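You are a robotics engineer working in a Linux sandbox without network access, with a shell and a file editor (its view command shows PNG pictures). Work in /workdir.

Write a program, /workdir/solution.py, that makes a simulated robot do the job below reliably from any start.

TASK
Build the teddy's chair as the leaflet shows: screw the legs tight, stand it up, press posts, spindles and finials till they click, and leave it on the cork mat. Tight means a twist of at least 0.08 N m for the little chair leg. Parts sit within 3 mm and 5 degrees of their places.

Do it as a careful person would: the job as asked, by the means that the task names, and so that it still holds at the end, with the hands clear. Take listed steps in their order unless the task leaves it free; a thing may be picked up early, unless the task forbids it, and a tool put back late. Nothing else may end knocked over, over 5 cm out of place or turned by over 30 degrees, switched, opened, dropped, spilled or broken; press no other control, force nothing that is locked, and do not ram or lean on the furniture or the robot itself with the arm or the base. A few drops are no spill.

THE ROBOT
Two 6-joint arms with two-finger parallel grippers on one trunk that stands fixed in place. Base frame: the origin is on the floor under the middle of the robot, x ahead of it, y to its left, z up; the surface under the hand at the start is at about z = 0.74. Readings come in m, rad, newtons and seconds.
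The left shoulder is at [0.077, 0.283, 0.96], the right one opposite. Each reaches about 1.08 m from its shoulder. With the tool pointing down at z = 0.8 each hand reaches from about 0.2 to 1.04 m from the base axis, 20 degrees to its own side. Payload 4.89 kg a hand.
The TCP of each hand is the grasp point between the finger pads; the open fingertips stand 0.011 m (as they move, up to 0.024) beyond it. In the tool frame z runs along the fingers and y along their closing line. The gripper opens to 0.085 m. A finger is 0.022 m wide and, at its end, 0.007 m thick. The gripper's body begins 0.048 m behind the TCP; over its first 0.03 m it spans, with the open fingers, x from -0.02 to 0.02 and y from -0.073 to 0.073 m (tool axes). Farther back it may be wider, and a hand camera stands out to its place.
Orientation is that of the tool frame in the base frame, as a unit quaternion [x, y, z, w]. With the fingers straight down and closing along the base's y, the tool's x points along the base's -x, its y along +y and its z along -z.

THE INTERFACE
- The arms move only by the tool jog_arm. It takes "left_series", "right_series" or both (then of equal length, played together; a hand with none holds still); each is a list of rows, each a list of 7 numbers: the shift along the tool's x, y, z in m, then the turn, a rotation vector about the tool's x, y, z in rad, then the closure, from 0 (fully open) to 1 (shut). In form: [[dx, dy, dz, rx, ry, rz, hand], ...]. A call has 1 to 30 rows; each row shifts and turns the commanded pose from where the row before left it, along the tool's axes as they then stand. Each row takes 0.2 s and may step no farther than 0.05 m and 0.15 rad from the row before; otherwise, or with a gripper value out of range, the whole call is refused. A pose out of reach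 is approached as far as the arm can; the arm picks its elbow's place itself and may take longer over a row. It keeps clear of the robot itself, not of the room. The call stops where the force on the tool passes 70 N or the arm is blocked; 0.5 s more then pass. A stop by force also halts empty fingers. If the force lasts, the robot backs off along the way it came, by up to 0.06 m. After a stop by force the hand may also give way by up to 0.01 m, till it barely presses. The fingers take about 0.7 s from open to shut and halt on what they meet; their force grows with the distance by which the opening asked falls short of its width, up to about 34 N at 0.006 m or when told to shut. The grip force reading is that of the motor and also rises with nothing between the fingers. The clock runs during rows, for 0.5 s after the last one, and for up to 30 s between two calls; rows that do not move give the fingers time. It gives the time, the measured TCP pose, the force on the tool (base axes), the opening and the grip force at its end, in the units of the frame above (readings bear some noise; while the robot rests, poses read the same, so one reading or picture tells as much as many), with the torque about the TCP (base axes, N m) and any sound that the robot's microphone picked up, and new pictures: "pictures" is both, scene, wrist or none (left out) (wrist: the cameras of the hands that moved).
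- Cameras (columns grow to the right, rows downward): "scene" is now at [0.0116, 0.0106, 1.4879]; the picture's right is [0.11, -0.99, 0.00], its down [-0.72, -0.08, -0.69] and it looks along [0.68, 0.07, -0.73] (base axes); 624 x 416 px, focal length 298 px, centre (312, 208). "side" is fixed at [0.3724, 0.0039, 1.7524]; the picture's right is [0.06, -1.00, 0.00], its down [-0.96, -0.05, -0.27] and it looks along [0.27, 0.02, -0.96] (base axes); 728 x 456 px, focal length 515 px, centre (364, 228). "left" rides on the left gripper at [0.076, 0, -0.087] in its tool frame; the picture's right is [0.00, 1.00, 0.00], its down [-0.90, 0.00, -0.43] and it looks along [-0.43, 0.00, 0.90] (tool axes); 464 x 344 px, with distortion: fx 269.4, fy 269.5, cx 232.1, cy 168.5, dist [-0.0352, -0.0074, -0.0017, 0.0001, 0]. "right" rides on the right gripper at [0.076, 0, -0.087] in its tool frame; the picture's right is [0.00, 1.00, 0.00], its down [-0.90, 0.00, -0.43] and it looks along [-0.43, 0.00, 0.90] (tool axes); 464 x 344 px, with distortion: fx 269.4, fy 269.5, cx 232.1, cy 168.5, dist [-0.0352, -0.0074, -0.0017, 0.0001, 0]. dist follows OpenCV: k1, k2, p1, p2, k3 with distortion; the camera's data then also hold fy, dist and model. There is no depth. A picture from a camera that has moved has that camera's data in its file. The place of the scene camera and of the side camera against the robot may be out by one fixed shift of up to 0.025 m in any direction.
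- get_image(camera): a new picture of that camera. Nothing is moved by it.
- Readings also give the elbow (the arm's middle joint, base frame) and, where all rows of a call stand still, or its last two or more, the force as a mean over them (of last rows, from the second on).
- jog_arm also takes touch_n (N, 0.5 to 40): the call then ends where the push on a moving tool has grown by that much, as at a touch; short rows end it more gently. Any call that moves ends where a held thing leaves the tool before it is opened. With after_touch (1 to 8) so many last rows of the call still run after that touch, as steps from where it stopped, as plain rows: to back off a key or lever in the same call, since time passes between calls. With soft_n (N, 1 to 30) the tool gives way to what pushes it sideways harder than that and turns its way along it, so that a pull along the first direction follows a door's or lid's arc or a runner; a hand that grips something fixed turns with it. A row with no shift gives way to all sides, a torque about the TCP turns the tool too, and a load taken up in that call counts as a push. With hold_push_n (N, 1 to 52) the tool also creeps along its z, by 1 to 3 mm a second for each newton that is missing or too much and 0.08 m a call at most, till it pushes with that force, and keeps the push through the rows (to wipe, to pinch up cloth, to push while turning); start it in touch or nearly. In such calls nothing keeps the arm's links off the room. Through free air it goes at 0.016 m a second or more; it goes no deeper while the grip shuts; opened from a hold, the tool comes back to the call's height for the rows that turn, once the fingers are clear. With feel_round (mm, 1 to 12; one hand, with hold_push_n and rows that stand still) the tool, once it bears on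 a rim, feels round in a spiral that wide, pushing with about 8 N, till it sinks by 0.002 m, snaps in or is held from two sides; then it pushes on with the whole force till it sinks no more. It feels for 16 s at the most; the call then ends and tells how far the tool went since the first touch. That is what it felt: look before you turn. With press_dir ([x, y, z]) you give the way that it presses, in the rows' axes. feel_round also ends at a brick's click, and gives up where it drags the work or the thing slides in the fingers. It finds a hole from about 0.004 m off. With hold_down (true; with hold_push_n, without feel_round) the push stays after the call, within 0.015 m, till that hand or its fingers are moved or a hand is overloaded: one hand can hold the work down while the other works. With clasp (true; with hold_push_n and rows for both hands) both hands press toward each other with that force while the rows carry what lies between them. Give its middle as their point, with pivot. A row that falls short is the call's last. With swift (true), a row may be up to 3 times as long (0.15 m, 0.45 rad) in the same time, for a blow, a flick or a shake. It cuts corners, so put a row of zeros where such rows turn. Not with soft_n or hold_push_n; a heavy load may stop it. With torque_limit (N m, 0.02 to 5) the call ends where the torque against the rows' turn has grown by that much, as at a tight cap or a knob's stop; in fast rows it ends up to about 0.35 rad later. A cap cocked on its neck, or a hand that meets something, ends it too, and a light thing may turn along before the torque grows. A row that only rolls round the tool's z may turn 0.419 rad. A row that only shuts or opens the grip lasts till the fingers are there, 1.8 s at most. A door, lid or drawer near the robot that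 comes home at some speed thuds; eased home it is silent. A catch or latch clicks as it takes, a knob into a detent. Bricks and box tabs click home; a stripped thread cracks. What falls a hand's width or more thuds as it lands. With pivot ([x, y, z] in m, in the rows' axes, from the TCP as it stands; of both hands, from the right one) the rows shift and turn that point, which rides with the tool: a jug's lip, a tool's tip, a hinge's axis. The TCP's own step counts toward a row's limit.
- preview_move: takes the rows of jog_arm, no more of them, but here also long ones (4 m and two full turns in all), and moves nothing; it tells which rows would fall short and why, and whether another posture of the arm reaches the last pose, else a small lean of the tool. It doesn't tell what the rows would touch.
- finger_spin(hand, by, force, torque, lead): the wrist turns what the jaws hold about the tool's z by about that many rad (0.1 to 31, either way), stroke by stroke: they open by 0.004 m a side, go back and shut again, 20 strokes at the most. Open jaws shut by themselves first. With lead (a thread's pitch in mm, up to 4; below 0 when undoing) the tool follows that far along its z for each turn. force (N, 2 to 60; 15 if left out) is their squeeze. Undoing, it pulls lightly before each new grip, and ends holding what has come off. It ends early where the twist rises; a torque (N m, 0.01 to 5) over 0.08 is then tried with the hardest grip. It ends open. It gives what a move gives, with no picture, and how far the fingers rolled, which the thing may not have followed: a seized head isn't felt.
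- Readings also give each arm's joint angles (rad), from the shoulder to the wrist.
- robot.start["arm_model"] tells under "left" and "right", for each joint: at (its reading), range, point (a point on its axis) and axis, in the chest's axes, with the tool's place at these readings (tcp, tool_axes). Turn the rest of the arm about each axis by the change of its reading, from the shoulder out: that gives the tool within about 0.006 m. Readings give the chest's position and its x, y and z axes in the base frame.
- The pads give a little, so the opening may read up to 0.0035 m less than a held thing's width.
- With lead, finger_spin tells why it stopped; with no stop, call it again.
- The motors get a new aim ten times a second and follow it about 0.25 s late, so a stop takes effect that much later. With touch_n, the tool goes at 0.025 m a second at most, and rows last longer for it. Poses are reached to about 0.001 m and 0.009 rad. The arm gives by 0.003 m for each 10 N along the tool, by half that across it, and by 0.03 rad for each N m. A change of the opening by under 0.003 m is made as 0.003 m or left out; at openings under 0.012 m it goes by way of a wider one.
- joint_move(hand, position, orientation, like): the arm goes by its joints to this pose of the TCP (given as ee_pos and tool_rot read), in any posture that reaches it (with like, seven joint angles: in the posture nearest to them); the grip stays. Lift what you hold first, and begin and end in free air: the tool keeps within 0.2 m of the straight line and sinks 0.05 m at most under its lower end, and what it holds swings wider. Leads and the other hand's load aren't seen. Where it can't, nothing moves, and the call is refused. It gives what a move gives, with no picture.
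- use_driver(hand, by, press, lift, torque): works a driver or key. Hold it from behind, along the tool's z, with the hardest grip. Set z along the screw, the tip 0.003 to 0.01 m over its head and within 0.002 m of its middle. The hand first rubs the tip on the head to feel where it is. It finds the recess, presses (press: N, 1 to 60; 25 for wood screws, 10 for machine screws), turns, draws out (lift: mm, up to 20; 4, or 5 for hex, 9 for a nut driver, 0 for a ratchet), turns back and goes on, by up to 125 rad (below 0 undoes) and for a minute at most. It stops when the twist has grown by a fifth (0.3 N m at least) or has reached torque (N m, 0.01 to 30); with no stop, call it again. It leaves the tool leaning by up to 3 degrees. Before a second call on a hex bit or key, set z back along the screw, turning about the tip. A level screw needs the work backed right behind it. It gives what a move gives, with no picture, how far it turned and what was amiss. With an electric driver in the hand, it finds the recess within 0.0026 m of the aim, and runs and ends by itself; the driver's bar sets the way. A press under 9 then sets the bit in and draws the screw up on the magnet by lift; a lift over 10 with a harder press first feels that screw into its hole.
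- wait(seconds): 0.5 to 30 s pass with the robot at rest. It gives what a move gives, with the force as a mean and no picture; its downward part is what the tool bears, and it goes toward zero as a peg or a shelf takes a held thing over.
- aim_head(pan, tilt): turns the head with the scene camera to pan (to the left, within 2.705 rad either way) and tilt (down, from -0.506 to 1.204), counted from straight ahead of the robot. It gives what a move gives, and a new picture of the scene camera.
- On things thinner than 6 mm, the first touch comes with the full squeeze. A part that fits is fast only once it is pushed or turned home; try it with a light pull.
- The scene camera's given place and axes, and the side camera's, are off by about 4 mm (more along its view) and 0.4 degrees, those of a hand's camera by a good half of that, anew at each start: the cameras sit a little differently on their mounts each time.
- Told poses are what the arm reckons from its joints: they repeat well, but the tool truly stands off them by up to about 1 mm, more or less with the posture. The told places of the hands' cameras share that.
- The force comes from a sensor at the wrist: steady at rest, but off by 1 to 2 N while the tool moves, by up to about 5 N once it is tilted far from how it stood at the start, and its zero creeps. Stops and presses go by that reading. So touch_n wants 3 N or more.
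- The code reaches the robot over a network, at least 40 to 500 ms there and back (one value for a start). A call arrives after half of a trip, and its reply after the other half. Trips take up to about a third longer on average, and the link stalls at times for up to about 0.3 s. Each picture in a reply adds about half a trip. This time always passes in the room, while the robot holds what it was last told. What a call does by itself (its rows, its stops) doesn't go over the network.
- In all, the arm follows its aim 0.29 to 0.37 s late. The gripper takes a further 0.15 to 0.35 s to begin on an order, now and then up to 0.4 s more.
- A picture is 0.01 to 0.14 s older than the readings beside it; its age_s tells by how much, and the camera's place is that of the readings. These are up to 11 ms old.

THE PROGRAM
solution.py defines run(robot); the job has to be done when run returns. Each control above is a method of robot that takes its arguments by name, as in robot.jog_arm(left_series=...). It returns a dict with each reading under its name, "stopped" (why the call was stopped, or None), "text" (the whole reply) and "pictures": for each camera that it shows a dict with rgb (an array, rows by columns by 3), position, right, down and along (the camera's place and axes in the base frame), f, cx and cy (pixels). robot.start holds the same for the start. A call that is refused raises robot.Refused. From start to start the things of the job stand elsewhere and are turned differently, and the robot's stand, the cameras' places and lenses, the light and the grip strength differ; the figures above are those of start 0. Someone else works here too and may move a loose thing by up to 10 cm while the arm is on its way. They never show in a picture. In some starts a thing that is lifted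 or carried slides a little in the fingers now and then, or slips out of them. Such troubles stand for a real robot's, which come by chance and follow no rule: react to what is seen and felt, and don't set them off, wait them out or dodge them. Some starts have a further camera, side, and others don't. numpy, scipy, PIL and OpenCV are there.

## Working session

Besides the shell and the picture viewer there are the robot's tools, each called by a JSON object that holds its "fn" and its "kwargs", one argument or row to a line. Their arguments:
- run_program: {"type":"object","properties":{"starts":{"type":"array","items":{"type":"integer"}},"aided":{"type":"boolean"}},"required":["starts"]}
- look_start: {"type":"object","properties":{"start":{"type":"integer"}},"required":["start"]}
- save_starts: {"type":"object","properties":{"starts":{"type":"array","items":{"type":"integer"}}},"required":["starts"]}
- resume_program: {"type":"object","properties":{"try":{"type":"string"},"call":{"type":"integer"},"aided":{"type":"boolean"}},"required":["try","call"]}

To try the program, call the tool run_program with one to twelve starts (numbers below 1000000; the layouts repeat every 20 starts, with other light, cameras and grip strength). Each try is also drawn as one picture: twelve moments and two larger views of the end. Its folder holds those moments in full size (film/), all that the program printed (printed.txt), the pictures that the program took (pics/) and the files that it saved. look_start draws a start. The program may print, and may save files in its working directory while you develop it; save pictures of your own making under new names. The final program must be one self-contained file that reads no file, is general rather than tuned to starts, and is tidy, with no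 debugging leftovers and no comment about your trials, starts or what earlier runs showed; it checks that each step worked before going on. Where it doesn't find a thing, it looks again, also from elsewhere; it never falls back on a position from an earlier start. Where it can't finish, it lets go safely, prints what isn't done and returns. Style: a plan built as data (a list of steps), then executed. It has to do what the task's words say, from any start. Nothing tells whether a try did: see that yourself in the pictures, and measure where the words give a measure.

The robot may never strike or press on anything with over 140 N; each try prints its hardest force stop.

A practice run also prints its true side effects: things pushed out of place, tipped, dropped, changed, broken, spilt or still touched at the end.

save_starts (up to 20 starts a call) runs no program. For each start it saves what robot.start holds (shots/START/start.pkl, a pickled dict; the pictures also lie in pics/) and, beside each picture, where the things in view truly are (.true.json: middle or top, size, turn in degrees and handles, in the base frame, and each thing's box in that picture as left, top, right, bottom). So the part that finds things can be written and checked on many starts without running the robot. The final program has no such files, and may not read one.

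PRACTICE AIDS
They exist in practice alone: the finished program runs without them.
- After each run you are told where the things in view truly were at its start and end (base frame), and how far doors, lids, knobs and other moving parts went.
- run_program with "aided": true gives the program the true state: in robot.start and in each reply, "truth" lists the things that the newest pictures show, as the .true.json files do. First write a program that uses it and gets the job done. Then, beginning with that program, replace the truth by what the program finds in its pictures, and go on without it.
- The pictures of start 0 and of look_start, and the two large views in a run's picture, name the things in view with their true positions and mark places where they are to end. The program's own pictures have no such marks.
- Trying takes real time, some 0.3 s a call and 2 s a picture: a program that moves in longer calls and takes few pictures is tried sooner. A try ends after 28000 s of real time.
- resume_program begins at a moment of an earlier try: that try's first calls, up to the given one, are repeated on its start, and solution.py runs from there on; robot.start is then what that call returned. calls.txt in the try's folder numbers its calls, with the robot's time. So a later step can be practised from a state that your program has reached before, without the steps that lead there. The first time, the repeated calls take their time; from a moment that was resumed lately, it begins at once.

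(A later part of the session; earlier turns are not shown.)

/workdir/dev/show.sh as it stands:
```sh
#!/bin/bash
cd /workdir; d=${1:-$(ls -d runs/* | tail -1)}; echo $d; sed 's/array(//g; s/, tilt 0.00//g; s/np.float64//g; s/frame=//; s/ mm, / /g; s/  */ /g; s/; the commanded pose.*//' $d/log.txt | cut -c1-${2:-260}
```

{"fn": "run_program", "kwargs": {
  "starts": [0,1,6,7,8,9,11,14,15,16,17,18],
  "aided": true
}}

```text
start 0: the program ran to its end; ended at 1952 s after 811 calls; force stops 0; side effects: wc spindle0 is still touched; wc post0 is still touched; picture: runs/022_start0/film.png
truly, at the start (base frame, m): cork mat top [0.718, 0.102, 0.744], turned -110.0 degrees; little chair seat middle [0.718, 0.102, 0.753], turned 70.0 degrees; armrest middle [0.729, 0.32, 0.773], turned -90.0 degrees; armrest middle [0.64, 0.408, 0.773], turned 0.0 degrees; top rail middle [0.58, -0.255, 0.777], turned -90.0 degrees; little chair leg middle [0.769, 0.443, 0.818], turned -90.0 degrees; little chair leg middle [0.769, 0.378, 0.818], turned -90.0 degrees; little chair leg middle [0.704, 0.443, 0.818], turned -90.0 degrees; little chair leg middle [0.704, 0.378, 0.818], turned -90.0 degrees; back post middle [0.76, -0.195, 0.824], turned -90.0 degrees; back post middle [0.76, -0.315, 0.824], turned -90.0 degrees; short arm post middle [0.645, -0.195, 0.789], turned -90.0 degrees; short arm post middle [0.645, -0.315, 0.789], turned -90.0 degrees; back spindle middle [0.703, -0.195, 0.821], turned -90.0 degrees; back spindle middle [0.73, -0.255, 0.821], turned -90.0 degrees; back spindle middle [0.703, -0.315, 0.821], turned -90.0 degrees
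truly, at the end (base frame, m): cork mat top [0.722, 0.103, 0.744], turned -110.0 degrees; little chair seat middle [0.675, -0.068, 1.035], turned 8.0 degrees; armrest middle [0.726, -0.059, 1.119], turned 8.0 degrees; armrest middle [0.597, -0.077, 1.098], turned 8.0 degrees; top rail middle [0.58, -0.255, 0.777], turned -90.0 degrees; little chair leg middle [0.725, -0.014, 0.98], turned 171.0 degrees; little chair leg middle [0.644, -0.11, 0.959], turned -172.0 degrees; little chair leg middle [0.738, -0.097, 0.974], turned 177.0 degrees; little chair leg middle [0.632, -0.027, 0.964], turned -176.0 degrees; back post middle [0.72, -0.008, 1.121], turned -172.0 degrees; back post middle [0.59, -0.026, 1.1], turned -173.0 degrees; short arm post middle [0.738, -0.097, 1.081], turned 99.0 degrees; short arm post middle [0.609, -0.115, 1.06], turned -139.0 degrees; back spindle middle [0.686, -0.012, 1.114], turned -67.0 degrees; back spindle middle [0.73, -0.255, 0.821], turned -90.0 degrees; back spindle middle [0.703, -0.315, 0.821], turned -90.0 degrees
screw in part 2 (leg): DEV drop
screw in part 2 (leg): something is in the way of a leg
screw in part 2 (leg): something is in the way of a leg
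screw in part 2 (leg): something is in the way of a leg
stand the chair up: the seat has moved
press in part 8 (short post): the right hand lost what it held
put on part 9 (armrest): DEV drop
put on part 10 (armrest): DEV drop
press in part 11 (spindle): a spindle did not go in
press in part 11 (spindle): the seat is not to be seen
press in part 11 (spindle): the seat is not to be seen
press in part 11 (spindle): the seat is not to be seen
press in part 11 (spindle): the seat is not to be seen
press in part 11 (spindle): the seat is not to be seen
press in part 11 (spindle): the seat is not to be seen
Not done: press in part 11 (spindle); press in part 12 (spindle); press in part 13 (spindle); put on part 14 (top rail); press in part 15 (finial); press in part 16 (finial); look the chair over

start 1: the program ran to its end; ended at 934 s after 481 calls; force stops 0; side effects: none; picture: runs/022_start1/film.png
truly, at the start (base frame, m): cork mat top [0.69, -0.131, 0.744], turned -79.0 degrees; little chair seat middle [0.69, -0.131, 0.753], turned 101.0 degrees; armrest middle [0.765, 0.148, 0.773], turned -95.0 degrees; armrest middle [0.683, 0.244, 0.773], turned -5.0 degrees; top rail middle [0.63, -0.455, 0.777], turned -90.0 degrees; little chair leg middle [0.816, 0.268, 0.818], turned -95.0 degrees; little chair leg middle [0.81, 0.203, 0.818], turned -95.0 degrees; little chair leg middle [0.751, 0.273, 0.818], turned -95.0 degrees; little chair leg middle [0.745, 0.209, 0.818], turned -95.0 degrees; back post middle [0.81, -0.395, 0.824], turned -90.0 degrees; back post middle [0.81, -0.515, 0.824], turned -90.0 degrees; short arm post middle [0.695, -0.395, 0.789], turned -90.0 degrees; short arm post middle [0.695, -0.515, 0.789],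 turned -90.0 degrees; back spindle middle [0.753, -0.395, 0.821], turned -90.0 degrees; back spindle middle [0.78, -0.455, 0.821], turned -90.0 degrees; back spindle middle [0.753, -0.515, 0.821], turned -90.0 degrees
truly, at the end (base frame, m): cork mat top [0.691, -0.13, 0.744], turned -79.0 degrees; little chair seat middle [0.707, -0.142, 0.753], turned 81.0 degrees; armrest middle [0.765, 0.148, 0.773], turned -95.0 degrees; armrest middle [0.683, 0.244, 0.773], turned -5.0 degrees; top rail middle [0.63, -0.455, 0.777], turned -90.0 degrees; little chair leg middle [0.764, 0.054, 0.751], turned -39.0 degrees; little chair leg middle [0.658, -0.183, 0.82], turned 139.0 degrees; little chair leg middle [0.673, -0.088, 0.82], turned -83.0 degrees; little chair leg middle [0.741, -0.196, 0.82], turned -80.0 degrees; back post middle [0.81, -0.395, 0.824], turned -90.0 degrees; back post middle [0.81, -0.515, 0.824], turned -90.0 degrees; short arm post middle [0.695, -0.395, 0.789], turned -90.0 degrees; short arm post middle [0.695, -0.515, 0.789], turned -90.0 degrees; back spindle middle [0.753, -0.395, 0.821], turned -90.0 degrees; back spindle middle [0.78, -0.455, 0.821], turned -90.0 degrees; back spindle middle [0.753, -0.515, 0.821], turned -90.0 degrees
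screw in part 3 (leg): DEV drop
screw in part 4 (leg): DEV drop
screw in part 4 (leg): a leg is not to be found
screw in part 4 (leg): a leg is not to be found
screw in part 4 (leg): a leg is not to be found
screw in part 4 (leg): a leg is not to be found
screw in part 4 (leg): a leg is not to be found
screw in part 4 (leg): a leg is not to be found
Not done: screw in part 4 (leg); stand the chair up; press in part 5 (back post); press in part 6 (back post); press in part 7 (short post); press in part 8 (short post); put on part 9 (armrest); put on part 10 (armrest); press in part 11 (spindle); press in part 12 (spindle); press in part 13 (spindle); put on part 14 (top rail); press in part 15 (finial); press in part 16 (finial); look the chair over

start 6: the program ran to its end; ended at 1207 s after 580 calls; force stops 0; side effects: wc leg1 on the floor; picture: runs/022_start6/film.png
truly, at the start (base frame, m): cork mat top [0.664, -0.036, 0.744], turned -106.0 degrees; little chair seat middle [0.664, -0.036, 0.753], turned 74.0 degrees; armrest middle [0.739, 0.224, 0.773], turned -92.0 degrees; armrest middle [0.653, 0.316, 0.773], turned -2.0 degrees; top rail middle [0.58, -0.355, 0.777], turned -90.0 degrees; little chair leg middle [0.784, 0.346, 0.818], turned -92.0 degrees; little chair leg middle [0.782, 0.281, 0.818], turned -92.0 degrees; little chair leg middle [0.719, 0.348, 0.818], turned -92.0 degrees; little chair leg middle [0.717, 0.283, 0.818], turned -92.0 degrees; back post middle [0.76, -0.295, 0.824], turned -90.0 degrees; back post middle [0.76, -0.415, 0.824], turned -90.0 degrees; short arm post middle [0.645, -0.295, 0.789], turned -90.0 degrees; short arm post middle [0.645, -0.415, 0.789], turned -90.0 degrees; back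 spindle middle [0.703, -0.295, 0.821], turned -90.0 degrees; back spindle middle [0.73, -0.355, 0.821], turned -90.0 degrees; back spindle middle [0.703, -0.415, 0.821], turned -90.0 degrees
truly, at the end (base frame, m): cork mat top [0.665, -0.036, 0.744], turned -107.0 degrees; little chair seat middle [0.658, -0.039, 0.753], turned 57.0 degrees; armrest middle [0.739, 0.224, 0.773], turned -92.0 degrees; armrest middle [0.653, 0.316, 0.773], turned -2.0 degrees; top rail middle [0.58, -0.355, 0.777], turned -90.0 degrees; little chair leg middle [0.784, 0.346, 0.818], turned -92.0 degrees; little chair leg middle [0.374, 0.262, 0.011], turned 124.0 degrees; little chair leg middle [0.649, 0.024, 0.82], turned 161.0 degrees; little chair leg middle [0.668, -0.102, 0.82], turned -122.0 degrees; back post middle [0.76, -0.295, 0.824], turned -90.0 degrees; back post middle [0.76, -0.415, 0.824], turned -90.0 degrees; short arm post middle [0.645, -0.295, 0.789], turned -90.0 degrees; short arm post middle [0.645, -0.415, 0.789], turned -90.0 degrees; back spindle middle [0.703, -0.295, 0.821], turned -90.0 degrees; back spindle middle [0.73, -0.355, 0.821], turned -90.0 degrees; back spindle middle [0.703, -0.415, 0.821], turned -90.0 degrees
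screw in part 1 (leg): DEV drop
screw in part 1 (leg): a leg is not to be found
screw in part 1 (leg): a leg is not to be found
screw in part 1 (leg): a leg is not to be found
screw in part 1 (leg): a leg is not to be found
screw in part 1 (leg): a leg is not to be found
screw in part 3 (leg): the left hand lost what it held
solution.py:572: RuntimeWarning: invalid value encountered in arcsin
  return np.degrees(np.arctan2(y, x) + self.sign * np.arcsin(WRIST_ASIDE / np.hypot(x, y)))
screw in part 3 (leg): a leg lies out of reach
screw in part 3 (leg): a leg lies out of reach
screw in part 3 (leg): a leg lies out of reach
screw in part 3 (leg): a leg lies out of reach
screw in part 3 (leg): a leg lies out of reach
screw in part 3 (leg): a leg lies out of reach
Not done: screw in part 3 (leg); screw in part 4 (leg); stand the chair up; press in part 5 (back post); press in part 6 (back post); press in part 7 (short post); press in part 8 (short post); put on part 9 (armrest); put on part 10 (armrest); press in part 11 (spindle); press in part 12 (spindle); press in part 13 (spindle); put on part 14 (top rail); press in part 15 (finial); press in part 16 (finial); look the chair over

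start 7: the program ran to its end; ended at 1973 s after 865 calls; force stops 0; side effects: wc post1 is still touched; picture: runs/022_start7/film.png
truly, at the start (base frame, m): cork mat top [0.76, -0.009, 0.744], turned -109.0 degrees; little chair seat middle [0.76, -0.009, 0.753], turned 71.0 degrees; armrest middle [0.802, 0.271, 0.773], turned -94.0 degrees; armrest middle [0.718, 0.365, 0.773], turned -4.0 degrees; top rail middle [0.68, -0.305, 0.777], turned -90.0 degrees; little chair leg middle [0.85, 0.391, 0.818], turned -94.0 degrees; little chair leg middle [0.846, 0.326, 0.818], turned -94.0 degrees; little chair leg middle [0.785, 0.395, 0.818], turned -94.0 degrees; little chair leg middle [0.781, 0.33, 0.818], turned -94.0 degrees; back post middle [0.86, -0.245, 0.824], turned -90.0 degrees; back post middle [0.86, -0.365, 0.824], turned -90.0 degrees; short arm post middle [0.745, -0.245, 0.789], turned -90.0 degrees; short arm post middle [0.745, -0.365, 0.789], turned -90.0 degrees; back spindle middle [0.803, -0.245, 0.821], turned -90.0 degrees; back spindle middle [0.83, -0.305, 0.821], turned -90.0 degrees; back spindle middle [0.803, -0.365, 0.821], turned -90.0 degrees
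truly, at the end (base frame, m): cork mat top [0.763, -0.01, 0.744], turned -109.0 degrees; little chair seat middle [0.77, 0.03, 0.879], turned 64.0 degrees; armrest middle [0.793, 0.094, 0.952], turned 64.0 degrees; armrest middle [0.736, -0.025, 0.954], turned -116.0 degrees; top rail middle [0.68, -0.305, 0.777], turned -90.0 degrees; little chair leg middle [0.752, 0.091, 0.812], turned -115.0 degrees; little chair leg middle [0.786, -0.032, 0.813], turned -121.0 degrees; little chair leg middle [0.828, 0.055, 0.811], turned -116.0 degrees; little chair leg middle [0.711, 0.005, 0.813], turned -122.0 degrees; back post middle [0.747, 0.116, 0.951], turned -116.0 degrees; back post middle [0.69, -0.003, 0.953], turned -116.0 degrees; short arm post middle [0.831, 0.075, 0.916], turned 154.0 degrees; short arm post middle [0.774, -0.044, 0.918], turned -26.0 degrees; back spindle middle [0.733, 0.085, 0.95], turned -25.0 degrees; back spindle middle [0.69, -0.126, 0.746], turned -111.0 degrees; back spindle middle [0.719, 0.056, 0.95], turned -27.0 degrees
put on part 9 (armrest): DEV drop
put on part 9 (armrest): the left arm does not reach [0.78 0.3  1.14]
put on part 10 (armrest): DEV drop
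press in part 13 (spindle): DEV drop
press in part 13 (spindle): the right arm does not reach [ 0.77 -0.31  1.07]
press in part 13 (spindle): the left arm does not reach [ 0.58 -0.19  0.93]
press in part 13 (spindle): the left arm does not reach [ 0.58 -0.19  0.93]
press in part 13 (spindle): the left arm does not reach [ 0.58 -0.19  0.93]
press in part 13 (spindle): the right arm does not reach [ 0.77 -0.31  1.07]
press in part 13 (spindle): the left arm does not reach [ 0.58 -0.19  0.93]
Not done: press in part 13 (spindle); put on part 14 (top rail); press in part 15 (finial); press in part 16 (finial); look the chair over

start 8: the program ran to its end; ended at 856 s after 386 calls; force stops 0; side effects: wc post1 is still touched; picture: runs/022_start8/film.png
truly, at the start (base frame, m): cork mat top [0.744, -0.089, 0.744], turned -73.0 degrees; little chair seat middle [0.744, -0.089, 0.753], turned 107.0 degrees; armrest middle [0.778, 0.192, 0.773], turned -98.0 degrees; armrest middle [0.7, 0.292, 0.773], turned -8.0 degrees; top rail middle [0.63, -0.405, 0.777], turned -90.0 degrees; little chair leg middle [0.834, 0.309, 0.818], turned -98.0 degrees; little chair leg middle [0.825, 0.244, 0.818], turned -98.0 degrees; little chair leg middle [0.769, 0.317, 0.818], turned -98.0 degrees; little chair leg middle [0.761, 0.253, 0.818], turned -98.0 degrees; back post middle [0.81, -0.345, 0.824], turned -90.0 degrees; back post middle [0.81, -0.465, 0.824], turned -90.0 degrees; short arm post middle [0.695, -0.345, 0.789], turned -90.0 degrees; short arm post middle [0.695, -0.465, 0.789], turned -90.0 degrees; back spindle middle [0.753, -0.345, 0.821], turned -90.0 degrees; back spindle middle [0.78, -0.405, 0.821], turned -90.0 degrees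; back spindle middle [0.753, -0.465, 0.821], turned -90.0 degrees
truly, at the end (base frame, m): cork mat top [0.749, -0.089, 0.744], turned -73.0 degrees; little chair seat middle [0.752, -0.151, 1.029], turned 61.0 degrees; armrest middle [0.778, 0.192, 0.773], turned -98.0 degrees; armrest middle [0.7, 0.292, 0.773], turned -8.0 degrees; top rail middle [0.63, -0.405, 0.777], turned -90.0 degrees; little chair leg middle [0.709, -0.094, 0.969], turned -142.0 degrees; little chair leg middle [0.728, -0.22, 0.973], turned -141.0 degrees; little chair leg middle [0.772, -0.142, 0.939], turned -133.0 degrees; little chair leg middle [0.665, -0.173, 1.003], turned -130.0 degrees; back post middle [0.774, -0.057, 1.089], turned -119.0 degrees; back post middle [0.714, -0.165, 1.136], turned -79.0 degrees; short arm post middle [0.695, -0.345, 0.789], turned -90.0 degrees; short arm post middle [0.695, -0.465, 0.789], turned -90.0 degrees; back spindle middle [0.753, -0.345, 0.821], turned -90.0 degrees; back spindle middle [0.78, -0.405, 0.821], turned -90.0 degrees; back spindle middle [0.753, -0.465, 0.821], turned -90.0 degrees
screw in part 2 (leg): a leg did not go in
press in part 6 (back post): DEV drop
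press in part 6 (back post): a back post did not go in
press in part 6 (back post): the seat is not to be seen
press in part 6 (back post): the seat is not to be seen
press in part 6 (back post): the seat is not to be seen
press in part 6 (back post): the seat is not to be seen
press in part 6 (back post): the seat is not to be seen
Not done: press in part 6 (back post); press in part 7 (short post); press in part 8 (short post); put on part 9 (armrest); put on part 10 (armrest); press in part 11 (spindle); press in part 12 (spindle); press in part 13 (spindle); put on part 14 (top rail); press in part 15 (finial); press in part 16 (finial); look the chair over

start 9: the program ran to its end; ended at 477 s after 228 calls; force stops 0; side effects: wc leg2 on the floor; picture: runs/022_start9/film.png
truly, at the start (base frame, m): cork mat top [0.708, -0.089, 0.744], turned -76.0 degrees; little chair seat middle [0.708, -0.089, 0.753], turned 104.0 degrees; armrest middle [0.801, 0.18, 0.773], turned -78.0 degrees; armrest middle [0.695, 0.247, 0.773], turned 12.0 degrees; top rail middle [0.63, -0.405, 0.777], turned -90.0 degrees; little chair leg middle [0.814, 0.308, 0.818], turned -78.0 degrees; little chair leg middle [0.828, 0.245, 0.818], turned -78.0 degrees; little chair leg middle [0.751, 0.295, 0.818], turned -78.0 degrees; little chair leg middle [0.764, 0.231, 0.818], turned -78.0 degrees; back post middle [0.81, -0.345, 0.824], turned -90.0 degrees; back post middle [0.81, -0.465, 0.824], turned -90.0 degrees; short arm post middle [0.695, -0.345, 0.789], turned -90.0 degrees; short arm post middle [0.695, -0.465, 0.789], turned -90.0 degrees; back spindle middle [0.753, -0.345, 0.821], turned -90.0 degrees; back spindle middle [0.78, -0.405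, 0.821], turned -90.0 degrees; back spindle middle [0.753, -0.465, 0.821], turned -90.0 degrees
truly, at the end (base frame, m): cork mat top [0.708, -0.089, 0.744], turned -76.0 degrees; little chair seat middle [0.708, -0.089, 0.753], turned 104.0 degrees; armrest middle [0.801, 0.18, 0.773], turned -78.0 degrees; armrest middle [0.684, 0.251, 0.773], turned 22.0 degrees; top rail middle [0.63, -0.405, 0.777], turned -90.0 degrees; little chair leg middle [0.814, 0.308, 0.818], turned -78.0 degrees; little chair leg middle [0.828, 0.245, 0.818], turned -78.0 degrees; little chair leg middle [0.393, 0.512, 0.011], turned 118.0 degrees; little chair leg middle [0.764, 0.231, 0.818], turned -78.0 degrees; back post middle [0.81, -0.345, 0.824], turned -90.0 degrees; back post middle [0.81, -0.465, 0.824], turned -90.0 degrees; short arm post middle [0.695, -0.345, 0.789], turned -90.0 degrees; short arm post middle [0.695, -0.465, 0.789], turned -90.0 degrees; back spindle middle [0.753, -0.345, 0.821], turned -90.0 degrees; back spindle middle [0.78, -0.405, 0.821], turned -90.0 degrees; back spindle middle [0.753, -0.465, 0.821], turned -90.0 degrees
screw in part 1 (leg): the left hand lost what it held
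solution.py:572: RuntimeWarning: invalid value encountered in arcsin
  return np.degrees(np.arctan2(y, x) + self.sign * np.arcsin(WRIST_ASIDE / np.hypot(x, y)))
screw in part 1 (leg): a leg lies out of reach
screw in part 1 (leg): a leg lies out of reach
screw in part 1 (leg): a leg lies out of reach
screw in part 1 (leg): a leg lies out of reach
screw in part 1 (leg): a leg lies out of reach
screw in part 1 (leg): a leg lies out of reach
Not done: screw in part 1 (leg); bring the seat within reach; screw in part 2 (leg); screw in part 3 (leg); screw in part 4 (leg); stand the chair up; press in part 5 (back post); press in part 6 (back post); press in part 7 (short post); press in part 8 (short post); put on part 9 (armrest); put on part 10 (armrest); press in part 11 (spindle); press in part 12 (spindle); press in part 13 (spindle); put on part 14 (top rail); press in part 15 (finial); press in part 16 (finial); look the chair over

start 11: the program ran to its end; ended at 1736 s after 724 calls; force stops 0; side effects: none; picture: runs/022_start11/film.png
truly, at the start (base frame, m): cork mat top [0.66, -0.006, 0.744], turned -111.0 degrees; little chair seat middle [0.66, -0.006, 0.753], turned 69.0 degrees; armrest middle [0.751, 0.299, 0.773], turned -80.0 degrees; armrest middle [0.647, 0.37, 0.773], turned 10.0 degrees; top rail middle [0.58, -0.305, 0.777], turned -90.0 degrees; little chair leg middle [0.769, 0.427, 0.818], turned -80.0 degrees; little chair leg middle [0.78, 0.363, 0.818], turned -80.0 degrees; little chair leg middle [0.705, 0.416, 0.818], turned -80.0 degrees; little chair leg middle [0.716, 0.352, 0.818], turned -80.0 degrees; back post middle [0.76, -0.245, 0.824], turned -90.0 degrees; back post middle [0.76, -0.365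, 0.824], turned -90.0 degrees; short arm post middle [0.645, -0.245, 0.789], turned -90.0 degrees; short arm post middle [0.645, -0.365, 0.789], turned -90.0 degrees; back spindle middle [0.703, -0.245, 0.821], turned -90.0 degrees; back spindle middle [0.73, -0.305, 0.821], turned -90.0 degrees; back spindle middle [0.703, -0.365, 0.821], turned -90.0 degrees
truly, at the end (base frame, m): cork mat top [0.661, -0.006, 0.744], turned -111.0 degrees; little chair seat middle [0.661, -0.008, 0.878], turned 70.0 degrees; armrest middle [0.751, 0.299, 0.773], turned -80.0 degrees; armrest middle [0.647, 0.37, 0.773], turned 10.0 degrees; top rail middle [0.58, -0.305, 0.777], turned -90.0 degrees; little chair leg middle [0.638, 0.051, 0.811], turned -110.0 degrees; little chair leg middle [0.684, -0.068, 0.811], turned -113.0 degrees; little chair leg middle [0.717, 0.022, 0.811], turned 97.0 degrees; little chair leg middle [0.605, -0.039, 0.811], turned -117.0 degrees; back post middle [0.629, 0.074, 0.951], turned -75.0 degrees; back post middle [0.584, -0.05, 0.951], turned -110.0 degrees; short arm post middle [0.717, 0.042, 0.916], turned 160.0 degrees; short arm post middle [0.654, -0.17, 0.755], turned 12.0 degrees; back spindle middle [0.703, -0.245, 0.821], turned -90.0 degrees; back spindle middle [0.73, -0.305, 0.821], turned -90.0 degrees; back spindle middle [0.703, -0.365, 0.821], turned -90.0 degrees
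screw in part 1 (leg): DEV drop
screw in part 3 (leg): the left hand lost what it held
press in part 5 (back post): DEV drop
press in part 8 (short post): DEV drop
press in part 8 (short post): a short post is not to be found
press in part 8 (short post): a short post is not to be found
press in part 8 (short post): a short post is not to be found
press in part 8 (short post): a short post is not to be found
press in part 8 (short post): a short post is not to be found
press in part 8 (short post): a short post is not to be found
Not done: press in part 8 (short post); put on part 9 (armrest); put on part 10 (armrest); press in part 11 (spindle); press in part 12 (spindle); press in part 13 (spindle); put on part 14 (top rail); press in part 15 (finial); press in part 16 (finial); look the chair over

start 14: the program ran to its end; ended at 1522 s after 637 calls; force stops 0; side effects: wc spindle2 is still touched; picture: runs/022_start14/film.png
truly, at the start (base frame, m): cork mat top [0.642, -0.026, 0.744], turned -75.0 degrees; little chair seat middle [0.642, -0.026, 0.753], turned 105.0 degrees; armrest middle [0.747, 0.238, 0.773], turned -72.0 degrees; armrest middle [0.634, 0.293, 0.773], turned 18.0 degrees; top rail middle [0.58, -0.355, 0.777], turned -90.0 degrees; little chair leg middle [0.746, 0.367, 0.818], turned -72.0 degrees; little chair leg middle [0.767, 0.305, 0.818], turned -72.0 degrees; little chair leg middle [0.685, 0.347, 0.818], turned -72.0 degrees; little chair leg middle [0.705, 0.285, 0.818], turned -72.0 degrees; back post middle [0.76, -0.295, 0.824], turned -90.0 degrees; back post middle [0.76, -0.415, 0.824], turned -90.0 degrees; short arm post middle [0.645, -0.295, 0.789], turned -90.0 degrees; short arm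 post middle [0.645, -0.415, 0.789], turned -90.0 degrees; back spindle middle [0.703, -0.295, 0.821], turned -90.0 degrees; back spindle middle [0.73, -0.355, 0.821], turned -90.0 degrees; back spindle middle [0.703, -0.415, 0.821], turned -90.0 degrees
truly, at the end (base frame, m): cork mat top [0.648, -0.023, 0.744], turned -76.0 degrees; little chair seat middle [0.661, -0.167, 1.039], turned 14.0 degrees; armrest middle [0.724, -0.148, 1.114], turned 13.0 degrees; armrest middle [0.596, -0.179, 1.113], turned 13.0 degrees; top rail middle [0.58, -0.355, 0.777], turned -90.0 degrees; little chair leg middle [0.698, -0.113, 0.974], turned -168.0 degrees; little chair leg middle [0.625, -0.217, 0.97], turned 177.0 degrees; little chair leg middle [0.718, -0.194, 0.971], turned -92.0 degrees; little chair leg middle [0.605, -0.135, 0.973], turned 37.0 degrees; back post middle [0.712, -0.098, 1.114], turned -166.0 degrees; back post middle [0.584, -0.129, 1.113], turned -166.0 degrees; short arm post middle [0.734, -0.187, 1.076], turned 104.0 degrees; short arm post middle [0.606, -0.218, 1.075], turned -77.0 degrees; back spindle middle [0.679, -0.106, 1.112], turned -76.0 degrees; back spindle middle [0.73, -0.355, 0.821], turned -90.0 degrees; back spindle middle [0.648, -0.113, 1.111], turned -73.0 degrees
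screw in part 1 (leg): DEV drop
screw in part 2 (leg): DEV drop
press in part 12 (spindle): DEV drop
press in part 12 (spindle): a spindle did not go in
press in part 12 (spindle): the seat is not to be seen
press in part 12 (spindle): the seat is not to be seen
press in part 12 (spindle): the seat is not to be seen
press in part 12 (spindle): the seat is not to be seen
press in part 12 (spindle): the seat is not to be seen
Not done: press in part 12 (spindle); press in part 13 (spindle); put on part 14 (top rail); press in part 15 (finial); press in part 16 (finial); look the chair over

start 15: the program ran to its end; ended at 1054 s after 453 calls; force stops 0; side effects: none; picture: runs/022_start15/film.png
truly, at the start (base frame, m): cork mat top [0.655, -0.01, 0.744], turned -69.0 degrees; little chair seat middle [0.655, -0.01, 0.753], turned 111.0 degrees; armrest middle [0.69, 0.224, 0.773], turned -99.0 degrees; armrest middle [0.615, 0.325, 0.773], turned -9.0 degrees; top rail middle [0.58, -0.355, 0.777], turned -90.0 degrees; little chair leg middle [0.748, 0.339, 0.818], turned -99.0 degrees; little chair leg middle [0.738, 0.275, 0.818], turned -99.0 degrees; little chair leg middle [0.684, 0.349, 0.818], turned -99.0 degrees; little chair leg middle [0.674, 0.285, 0.818], turned -99.0 degrees; back post middle [0.76, -0.295, 0.824], turned -90.0 degrees; back post middle [0.76, -0.415, 0.824], turned -90.0 degrees; short arm post middle [0.645, -0.295, 0.789], turned -90.0 degrees; short arm post middle [0.645, -0.415, 0.789], turned -90.0 degrees; back spindle middle [0.703, -0.295, 0.821], turned -90.0 degrees; back spindle middle [0.73, -0.355, 0.821], turned -90.0 degrees; back spindle middle [0.703, -0.415, 0.821], turned -90.0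 degrees
truly, at the end (base frame, m): cork mat top [0.656, -0.01, 0.744], turned -69.0 degrees; little chair seat middle [0.656, -0.008, 0.753], turned 113.0 degrees; armrest middle [0.683, 0.221, 0.773], turned -108.0 degrees; armrest middle [0.615, 0.325, 0.773], turned -9.0 degrees; top rail middle [0.58, -0.355, 0.777], turned -90.0 degrees; little chair leg middle [0.748, 0.339, 0.818], turned -99.0 degrees; little chair leg middle [0.739, 0.275, 0.818], turned -99.0 degrees; little chair leg middle [0.599, 0.02, 0.82], turned 92.0 degrees; little chair leg middle [0.731, 0.234, 0.784], turned 149.0 degrees; back post middle [0.76, -0.295, 0.824], turned -90.0 degrees; back post middle [0.76, -0.415, 0.824], turned -90.0 degrees; short arm post middle [0.645, -0.295, 0.789], turned -90.0 degrees; short arm post middle [0.645, -0.415, 0.789], turned -90.0 degrees; back spindle middle [0.703, -0.295, 0.821], turned -90.0 degrees; back spindle middle [0.73, -0.355, 0.821], turned -90.0 degrees; back spindle middle [0.703, -0.415, 0.821], turned -90.0 degrees
screw in part 1 (leg): DEV drop
screw in part 1 (leg): a leg lies where no hand gets at it
screw in part 1 (leg): a leg has slid too far to be passed on
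screw in part 2 (leg): a leg is not to be found
screw in part 2 (leg): a leg is not to be found
screw in part 2 (leg): a leg is not to be found
screw in part 2 (leg): a leg is not to be found
screw in part 2 (leg): a leg is not to be found
screw in part 2 (leg): a leg is not to be found
screw in part 2 (leg): a leg is not to be found
Not done: screw in part 2 (leg); screw in part 3 (leg); screw in part 4 (leg); stand the chair up; press in part 5 (back post); press in part 6 (back post); press in part 7 (short post); press in part 8 (short post); put on part 9 (armrest); put on part 10 (armrest); press in part 11 (spindle); press in part 12 (spindle); press in part 13 (spindle); put on part 14 (top rail); press in part 15 (finial); press in part 16 (finial); look the chair over

start 16: the program ran to its end; ended at 443 s after 230 calls; force stops 0; side effects: wc leg2 on the floor; picture: runs/022_start16/film.png
truly, at the start (base frame, m): cork mat top [0.663, -0.054, 0.744], turned -104.0 degrees; little chair seat middle [0.663, -0.054, 0.753], turned 76.0 degrees; armrest middle [0.728, 0.207, 0.773], turned -100.0 degrees; armrest middle [0.655, 0.31, 0.773], turned -10.0 degrees; top rail middle [0.58, -0.405, 0.777], turned -90.0 degrees; little chair leg middle [0.788, 0.322, 0.818], turned -100.0 degrees; little chair leg middle [0.777, 0.258, 0.818], turned -100.0 degrees; little chair leg middle [0.724, 0.333, 0.818], turned -100.0 degrees; little chair leg middle [0.713, 0.269, 0.818], turned -100.0 degrees; back post middle [0.76, -0.345, 0.824], turned -90.0 degrees; back post middle [0.76, -0.465, 0.824], turned -90.0 degrees; short arm post middle [0.645, -0.345, 0.789], turned -90.0 degrees; short arm post middle [0.645, -0.465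, 0.789], turned -90.0 degrees; back spindle middle [0.703, -0.345, 0.821], turned -90.0 degrees; back spindle middle [0.73, -0.405, 0.821], turned -90.0 degrees; back spindle middle [0.703, -0.465, 0.821], turned -90.0 degrees
truly, at the end (base frame, m): cork mat top [0.663, -0.054, 0.744], turned -104.0 degrees; little chair seat middle [0.663, -0.054, 0.753], turned 76.0 degrees; armrest middle [0.728, 0.207, 0.773], turned -100.0 degrees; armrest middle [0.655, 0.31, 0.773], turned -10.0 degrees; top rail middle [0.58, -0.405, 0.777], turned -90.0 degrees; little chair leg middle [0.788, 0.322, 0.818], turned -100.0 degrees; little chair leg middle [0.777, 0.258, 0.818], turned -100.0 degrees; little chair leg middle [0.194, -0.003, 0.011], turned 18.0 degrees; little chair leg middle [0.713, 0.269, 0.818], turned -100.0 degrees; back post middle [0.76, -0.345, 0.824], turned -90.0 degrees; back post middle [0.76, -0.465, 0.824], turned -90.0 degrees; short arm post middle [0.645, -0.345, 0.789], turned -90.0 degrees; short arm post middle [0.645, -0.465, 0.789], turned -90.0 degrees; back spindle middle [0.703, -0.345, 0.821], turned -90.0 degrees; back spindle middle [0.73, -0.405, 0.821], turned -90.0 degrees; back spindle middle [0.703, -0.465, 0.821], turned -90.0 degrees
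screw in part 1 (leg): DEV drop
solution.py:572: RuntimeWarning: invalid value encountered in arcsin
  return np.degrees(np.arctan2(y, x) + self.sign * np.arcsin(WRIST_ASIDE / np.hypot(x, y)))
screw in part 1 (leg): a leg lies out of reach
screw in part 1 (leg): a leg lies out of reach
screw in part 1 (leg): a leg lies out of reach
screw in part 1 (leg): a leg lies out of reach
screw in part 1 (leg): a leg lies out of reach
screw in part 1 (leg): a leg lies out of reach
Not done: screw in part 1 (leg); bring the seat within reach; screw in part 2 (leg); screw in part 3 (leg); screw in part 4 (leg); stand the chair up; press in part 5 (back post); press in part 6 (back post); press in part 7 (short post); press in part 8 (short post); put on part 9 (armrest); put on part 10 (armrest); press in part 11 (spindle); press in part 12 (spindle); press in part 13 (spindle); put on part 14 (top rail); press in part 15 (finial); press in part 16 (finial); look the chair over

start 17: the program ran to its end; ended at 1738 s after 753 calls; force stops 0; side effects: none; picture: runs/022_start17/film.png
truly, at the start (base frame, m): cork mat top [0.656, -0.078, 0.744], turned -74.0 degrees; little chair seat middle [0.656, -0.078, 0.753], turned 106.0 degrees; armrest middle [0.733, 0.177, 0.773], turned -98.0 degrees; armrest middle [0.657, 0.277, 0.773], turned -8.0 degrees; top rail middle [0.58, -0.405, 0.777], turned -90.0 degrees; little chair leg middle [0.79, 0.293, 0.818], turned -98.0 degrees; little chair leg middle [0.781, 0.228, 0.818], turned -98.0 degrees; little chair leg middle [0.726, 0.302, 0.818], turned -98.0 degrees; little chair leg middle [0.716, 0.238, 0.818], turned -98.0 degrees; back post middle [0.76, -0.345, 0.824], turned -90.0 degrees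; back post middle [0.76, -0.465, 0.824], turned -90.0 degrees; short arm post middle [0.645, -0.345, 0.789], turned -90.0 degrees; short arm post middle [0.645, -0.465, 0.789], turned -90.0 degrees; back spindle middle [0.703, -0.345, 0.821], turned -90.0 degrees; back spindle middle [0.73, -0.405, 0.821], turned -90.0 degrees; back spindle middle [0.703, -0.465, 0.821], turned -90.0 degrees
truly, at the end (base frame, m): cork mat top [0.658, -0.078, 0.744], turned -74.0 degrees; little chair seat middle [0.658, -0.077, 0.878], turned 94.0 degrees; armrest middle [0.646, -0.012, 0.952], turned 94.0 degrees; armrest middle [0.656, -0.142, 0.952], turned 94.0 degrees; top rail middle [0.58, -0.405, 0.777], turned -90.0 degrees; little chair leg middle [0.613, -0.032, 0.811], turned -105.0 degrees; little chair leg middle [0.704, -0.122, 0.811], turned -102.0 degrees; little chair leg middle [0.697, -0.026, 0.811], turned -94.0 degrees; little chair leg middle [0.62, -0.128, 0.811], turned -102.0 degrees; back post middle [0.596, -0.015, 0.951], turned -85.0 degrees; back post middle [0.605, -0.147, 0.951], turned -86.0 degrees; short arm post middle [0.688, -0.008, 0.916], turned -35.0 degrees; short arm post middle [0.698, -0.14, 0.916], turned 4.0 degrees; back spindle middle [0.669, -0.253, 0.757], turned 6.0 degrees; back spindle middle [0.73, -0.405, 0.821], turned -90.0 degrees; back spindle middle [0.703, -0.465, 0.821], turned -90.0 degrees
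press in part 7 (short post): DEV drop
put on part 9 (armrest): DEV drop
press in part 11 (spindle): DEV drop
press in part 11 (spindle): a spindle is not to be found
press in part 11 (spindle): a spindle is not to be found
press in part 11 (spindle): a spindle is not to be found
press in part 11 (spindle): a spindle is not to be found
press in part 11 (spindle): a spindle is not to be found
press in part 11 (spindle): a spindle is not to be found
Not done: press in part 11 (spindle); press in part 12 (spindle); press in part 13 (spindle); put on part 14 (top rail); press in part 15 (finial); press in part 16 (finial); look the chair over

start 18: the program ran to its end; ended at 1033 s after 395 calls; force stops 0; side effects: wc post1 is still touched; wc leg3 does not stay where it was left; wc leg0 does not stay where it was left; wc seat does not stay where it was left; wc leg1 does not stay where it was left; wc post1 does not stay where it was left; picture: runs/022_start18/film.png
truly, at the start (base frame, m): cork mat top [0.766, -0.062, 0.744], turned -115.0 degrees; little chair seat middle [0.766, -0.062, 0.753], turned 65.0 degrees; armrest middle [0.748, 0.217, 0.773], turned -120.0 degrees; armrest middle [0.715, 0.339, 0.773], turned -30.0 degrees; top rail middle [0.63, -0.405, 0.777], turned -90.0 degrees; little chair leg middle [0.845, 0.304, 0.818], turned -120.0 degrees; little chair leg middle [0.812, 0.248, 0.818], turned -120.0 degrees; little chair leg middle [0.789, 0.336, 0.818], turned -120.0 degrees; little chair leg middle [0.756, 0.28, 0.818], turned -120.0 degrees; back post middle [0.81, -0.345, 0.824], turned -90.0 degrees; back post middle [0.81, -0.465, 0.824], turned -90.0 degrees; short arm post middle [0.695, -0.345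, 0.789], turned -90.0 degrees; short arm post middle [0.695, -0.465, 0.789], turned -90.0 degrees; back spindle middle [0.753, -0.345, 0.821], turned -90.0 degrees; back spindle middle [0.78, -0.405, 0.821], turned -90.0 degrees; back spindle middle [0.753, -0.465, 0.821], turned -90.0 degrees
truly, at the end (base frame, m): cork mat top [0.772, -0.06, 0.744], turned -115.0 degrees; little chair seat middle [0.714, -0.069, 0.894], turned 30.0 degrees; armrest middle [0.748, 0.217, 0.773], turned -120.0 degrees; armrest middle [0.715, 0.339, 0.773], turned -30.0 degrees; top rail middle [0.63, -0.405, 0.777], turned -90.0 degrees; little chair leg middle [0.714, 0.001, 0.833], turned -168.0 degrees; little chair leg middle [0.669, -0.118, 0.829], turned -152.0 degrees; little chair leg middle [0.75, -0.071, 0.808], turned -150.0 degrees; little chair leg middle [0.634, -0.046, 0.854], turned -150.0 degrees; back post middle [0.77, 0.002, 0.964], turned -150.0 degrees; back post middle [0.659, -0.063, 0.993], turned -85.0 degrees; short arm post middle [0.695, -0.345, 0.789], turned -90.0 degrees; short arm post middle [0.695, -0.465, 0.789], turned -90.0 degrees; back spindle middle [0.753, -0.345, 0.821], turned -90.0 degrees; back spindle middle [0.78, -0.405, 0.821], turned -90.0 degrees; back spindle middle [0.753, -0.465, 0.821], turned -90.0 degrees
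press in part 6 (back post): DEV drop
press in part 6 (back post): a back post did not go in
press in part 6 (back post): the seat is not to be seen
press in part 6 (back post): the seat is not to be seen
press in part 6 (back post): the seat is not to be seen
press in part 6 (back post): the seat is not to be seen
press in part 6 (back post): the right arm does not reach [ 0.67 -0.07  1.04]
Not done: press in part 6 (back post); press in part 7 (short post); press in part 8 (short post); put on part 9 (armrest); put on part 10 (armrest); press in part 11 (spindle); press in part 12 (spindle); press in part 13 (spindle); put on part 14 (top rail); press in part 15 (finial); press in part 16 (finial); look the chair over
```

```bash
cd /workdir && for s in 6 9 16; do bash dev/show.sh runs/022_start$s 200 | grep -v "^ TRUE \[" | grep -B7 -A6 -E "left the|INJECT" | cut -c1-230 | head -60; echo ------; done
```

```text
#31 t=78.7 mat Fit([665.6 -36.4 744. ] yaw -16.69, share=0.6566037735849056, shares=[0.66])) [664.8 -36.4 762. ] yaw -16.61
#32 t=78.7 STEP 4 find the left tray
#34 t=85.7 tray left Fit([697.4 294. 760. ] yaw -2.33, share=0.9874213836477987, shares=[0.99]))
#34 t=85.7 STEP 5 screw in part 1 (leg)
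#36 t=89.3 tray 1.0 [0.04 0.16 0. ]
#36 t=89.3 part leg 0.91 [0.16 0.33 0. ] 0.0
#39 t=96.7 grip 0.0205
#40 t=98.5 INJECT 0 0.6425971907693344 10
#41 t=102.2 TEXT heard: thud
screw in part 1 (leg): DEV drop
#42 t=103.9 TROUBLE
 TRUELOST 0 {'name': 'little chair leg', 'centre': [0.64, 0.001, 0.773], 'size': [0.021, 0.021, 0.134], 'yaw': 0.0, 'tilt': 89, 'foot_top_z': [0.76, 0.785]}
#80 t=178.6 freely [(0.7, 0.31), (0.56, 0.28)]
#80 t=178.6 closely left Fit([641.5 59.6 764.2] yaw -88.60, tilt 79.72, share=0.3133047210300429, shares=[0.31]))
--
#379 t=820.0 turned 19.63 [-0.44 -0.49 0.7 ] [0.07 0.16 0. ] None
#385 t=833.5 turned 25.16 [ 0.26 -0.09 -0.4 ] [ 0.01 0.11 -0.07] stopped in row 14 (left hand): the torque grew by the amount asked
#387 t=836.8 STEP 8 screw in part 3 (leg)
#389 t=844.0 tray 1.0 [-0.02 0.15 0. ]
#389 t=844.0 part leg 0.97 [0.24 0.19 0. ] 0.0
#392 t=851.5 grip 0.0205
#394 t=856.6 TEXT heard: thud
#394 t=856.6 TEXT stopped in row 12 (left hand): the held thing left the tool
screw in part 3 (leg): the left hand lost what it held
#394 t=856.6 TROUBLE
#396 t=858.6 TEXT heard: thud
 TRUELOST 2 {'name': 'little chair leg', 'centre': [0.374, 0.262, 0.011], 'size': [0.021, 0.021, 0.134], 'yaw': 124.0, 'tilt': 89, 'foot_top_z': [-0.005, 0.026]}
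screw in part 3 (leg): a leg lies out of reach
#424 t=908.5 TROUBLE
------
#31 t=82.8 mat Fit([707.3 -89.4 744. ] yaw 14.03, share=0.8595194085027726, shares=[0.86])) [707.4 -89.5 762. ] yaw 14.13
#32 t=82.8 STEP 4 find the left tray
#34 t=90.2 tray left Fit([742.4 236.3 760. ] yaw 12.01, share=0.9818181818181818, shares=[0.98]))
#34 t=90.2 STEP 5 screw in part 1 (leg)
#36 t=93.9 tray 1.0 [-0.85 -0.06 0. ]
#36 t=93.9 part leg 0.92 [-0.72 0.04 0. ] 0.0
#40 t=102.7 grip 0.0203
#42 t=106.3 TEXT stopped in row 5 (left hand): the held thing left the tool
screw in part 1 (leg): the left hand lost what it held
#42 t=106.3 TROUBLE
#44 t=108.5 TEXT heard: thud, thud
 TRUELOST 0 {'name': 'little chair leg', 'centre': [0.393, 0.512, 0.011], 'size': [0.021, 0.021, 0.134], 'yaw': 118.0, 'tilt': 89, 'foot_top_z': [-0.004, 0.026]}
screw in part 1 (leg): a leg lies out of reach
#72 t=161.4 TROUBLE
------
#31 t=76.6 mat Fit([663.4 -52.5 744. ] yaw -14.43, share=0.8380414312617702, shares=[0.84])) [663.3 -52.7 762. ] yaw -14.34
#32 t=76.6 STEP 4 find the left tray
#34 t=83.4 tray left Fit([694.7 283.1 760. ] yaw -10.07, share=0.9575757575757575, shares=[0.96]))
#34 t=83.4 STEP 5 screw in part 1 (leg)
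#36 t=86.7 tray 0.99 [-0.61 0.54 0. ]
#36 t=86.7 part leg 0.91 [-0.22 0.27 0. ] 0.0
#41 t=95.4 grip 0.0205
#42 t=97.1 INJECT 0 0.47689744686740476 8
#43 t=100.3 TEXT heard: thud
#44 t=101.8 TEXT heard: thud
screw in part 1 (leg): DEV drop
#44 t=101.8 TROUBLE
 TRUELOST 0 {'name': 'little chair leg', 'centre': [0.194, -0.003, 0.011], 'size': [0.021, 0.021, 0.134], 'yaw': 18.0, 'tilt': 89, 'foot_top_z': [-0.005, 0.026]}
screw in part 1 (leg): a leg lies out of reach
------
```

```bash
cd /workdir && for s in 0 8 14 18; do echo == $s; bash dev/show.sh runs/022_start$s 200 | grep -v "^ TRUE \[" | grep -B16 -A3 -E "did not go in" | cut -c1-200 | tail -22; done
```

```text
== 0
 TRUEHELD [([ 0.15, 0.13, -0.43]), 0)] seat [([-0.72, -0.85, -9. ]), -0.0, 0)]
#696 t=1487.6 held 0.8 [0.8 1. 0.38 0.87] [-0.45 -0.21 26.63] [-0.03 0.02 0. ] 0.03338552864704616
 TRUEHELD [([0.09, 0.08, 0.18]), 1)] seat [([-0.72, -0.85, -9. ]), -0.0, 0)]
#696 t=1487.6 peg 0.72 [ 0.75 -0.05 0. ]
#715 t=1511.0 thread [ -0.35 -0.16 121.94] False
#717 t=1519.0 down [-0.64 -0.57 59.74] 0.8999999999999999
#718 t=1520.9 push 8 [699.6 142.3 973.5] [-1.6 -0.6 8. ]
#722 t=1525.0 STEP 17 press in part 11 (spindle)
#725 t=1532.1 tray 1.0 [-0.02 0.39 0. ]
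#725 t=1532.1 part spindle 0.93 [-0.32 -0.07 0. ] 0.0
#728 t=1539.1 grip 0.0106
#730 t=1545.5 TEXT heard: snap
#735 t=1550.8 seat 0.78 [684.9 77.2 887. ] yaw 160.71 [-0.06 -0.37 0. ]
 TRUEHELD [([ 0.09, -0.17, 34.35]), 0)] seat [([ 0.11, -0.18, -9. ]), 0.3, 0)]
#739 t=1557.7 touch False [ 0.02 -0.22 -2.5 ]
#742 t=1562.1 gauge -8.897175052737238
press in part 11 (spindle): a spindle did not go in
#742 t=1562.1 TROUBLE
#748 t=1570.9 seat 0.28 [678.3 76.3 887. ] yaw 157.66 [5.91 2.96 0. ]
#750 t=1574.8 find seat Fit([639.3 136.9 890. ] yaw -178.97, share=0.21722846441947566, shares=[0.11, 0. , 0. , 0. , 0. , 0. , 0. , 0. , 0.26, 0.32, 0.45, 0. , 0.14, 0. , 0. , 0. , 0.49, 0. , 0. , 0. 
== 8
#115 t=235.0 collar 0.6444444444444445 [ 2.81 0.4 -0. ]
--
#276 t=553.3 touch True [0.23 0.04 1.5 ]
#277 t=555.2 TEXT heard: snap
#277 t=555.2 push 13 [716.6 16. 983.3] [-0.4 1.2 13.1]
#282 t=561.4 STEP 12 press in part 6 (back post)
#284 t=565.9 tray 0.93 [ 0.46 -0.02 0. ]
#284 t=565.9 part back post 0.85 [-0.03 -0.19 0. ] 0.0
#288 t=573.4 grip 0.0115
#289 t=575.0 INJECT 5 0.9263155086469708 20
press in part 6 (back post): DEV drop
#291 t=582.1 TROUBLE
#297 t=590.5 seat 0.81 [730. -71.1 887. ] yaw 147.45 [-0.33 0.8 0. ]
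 TRUEHELD [([-0.08, 0.59, 33.2 ]), 0)] seat [([ 0.03, 0.11, -9. ]), 0.5, 0)]
#300 t=593.6 TEXT heard: snap
#304 t=597.9 touch True [-0.92 -0.35 20.3 ]
#305 t=615.1 felt [-2.52 -0.45 19.5 ]
#308 t=619.3 gauge 21.200829680844247
press in part 6 (back post): a back post did not go in
#308 t=619.3 TROUBLE
#314 t=628.0 seat 0.32 [727.8 -62.1 887. ] yaw 142.20 [ 6.62 -6.41 0. ]
#316 t=632.0 find seat Fit([674.6 53.2 880. ] yaw 168.13, share=0.3188405797101449, shares=[0.35, 0. , 0.18, 1. , 0. , 0.14, 0. , 0.19, 0.35])) [730. -71.1 887. ] yaw 147.45
== 14
#537 t=1111.0 TEXT heard: snap
#537 t=1111.0 push 21 [581.3 -1.5 978.9] [-1.7 -1.7 21. ]
#541 t=1116.3 STEP 18 press in part 12 (spindle)
#543 t=1121.4 tray 1.0 [ 0.67 -0.42 0. ]
#543 t=1121.4 part spindle 0.91 [-0.4 -0.25 0. ] 0.0
#547 t=1129.4 grip 0.0104
#548 t=1131.2 INJECT 11 0.8919320514238173 22
#549 t=1137.1 TEXT heard: thud
press in part 12 (spindle): DEV drop
#550 t=1138.6 TROUBLE
#556 t=1147.2 seat 0.8 [644. -23.9 887. ] yaw -170.87 [-0.39 -0.77 0. ]
 TRUEHELD [([-2.54, -0.32, 29.36]), 2)] seat [([ 0.03, -0.05, -9. ]), 0.9, 0)]
#557 t=1148.5 TEXT heard: snap
#572 t=1163.4 touch True [ 0.41 0.2 15.5 ]
#573 t=1180.7 felt [ 0.91 -0.5 15.4 ]
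#576 t=1186.3 gauge 6.804216320839496
press in part 12 (spindle): a spindle did not go in
#576 t=1186.3 TROUBLE
#582 t=1195.2 seat 0.27 [653. -21.2 887. ] yaw -171.59 [-9.31 -1.28 0. ]
#584 t=1200.0 find seat Fit([632.4 -43. 888.9] yaw -160.94, share=0.3166023166023166, shares=[0.37, 0. , 0. , 0. , 0. , 0. , 0.14, 0.05, 0.32, 0.42, 0.11, 0.27, 0.13, 0. , 0. , 0. , 0.42, 0.04, 0. , 0
== 18
#271 t=649.0 INJECT 5 0.3591857686500859 7
#272 t=652.2 TEXT heard: thud
press in part 6 (back post): DEV drop
#273 t=654.0 TROUBLE
 TRUELOST 5 {'name': 'back post', 'centre': [0.81, -0.465, 0.824], 'size': [0.016, 0.016, 0.151], 'yaw': -88.0, 'tilt': 0, 'foot_top_z': [0.748, 0.899]}
#310 t=735.3 freely [(1.61, 0.85), (0.77, 0.36)]
#310 t=735.3 closely right Fit([ 809.9 -465. 759.6] yaw -88.00, tilt 0.14, share=0.8542713567839196, shares=[0.85]))
 TRUEPART [([-0.03, -0.12, 0.44]), -88.0, 0)] mine [ 810.03 -464.88 823.56] [0. 0. 1.] 0
#310 t=735.3 grasp 5.2 right [ 0. -0. 97.] [-0. 0. -1.] [ 0.21 0.22 120. ] (-24.098359061224393, 0.16115587235001894)
#316 t=778.4 grip 0.0119 [ 0.01 0.02 -1.06]
#319 t=789.2 seat 0.82 [753.6 -32.5 887. ] yaw 156.23 [-0.6 0.02 0. ]
 TRUEHELD [([ 0.19, 0.3 , 27.47]), 1)] seat [([-0.63, -0.5 , -9. ]), -0.2, 0)]
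#326 t=798.2 TEXT heard: snap
#327 t=799.9 touch True [ 0.5 -0.09 27.16]
#328 t=817.5 felt [ 0.7 -2.09 26.76]
#331 t=822.7 gauge 27.062833521225404
press in part 6 (back post): a back post did not go in
#331 t=822.7 TROUBLE
#337 t=833.8 seat 0.38 [756. -24. 887.] yaw 154.09 [ 1.27 -8.69 0. ]
#339 t=838.3 find seat Fit([737.6 -92.8 885.5] yaw 176.85, share=0.2983606557377049, shares=[0.23, 0. , 0. , 0. , 0.52, 0.24, 0.1 , 0.57, 0.61])) [753.6 -32.5 887. ] yaw 156.23
```

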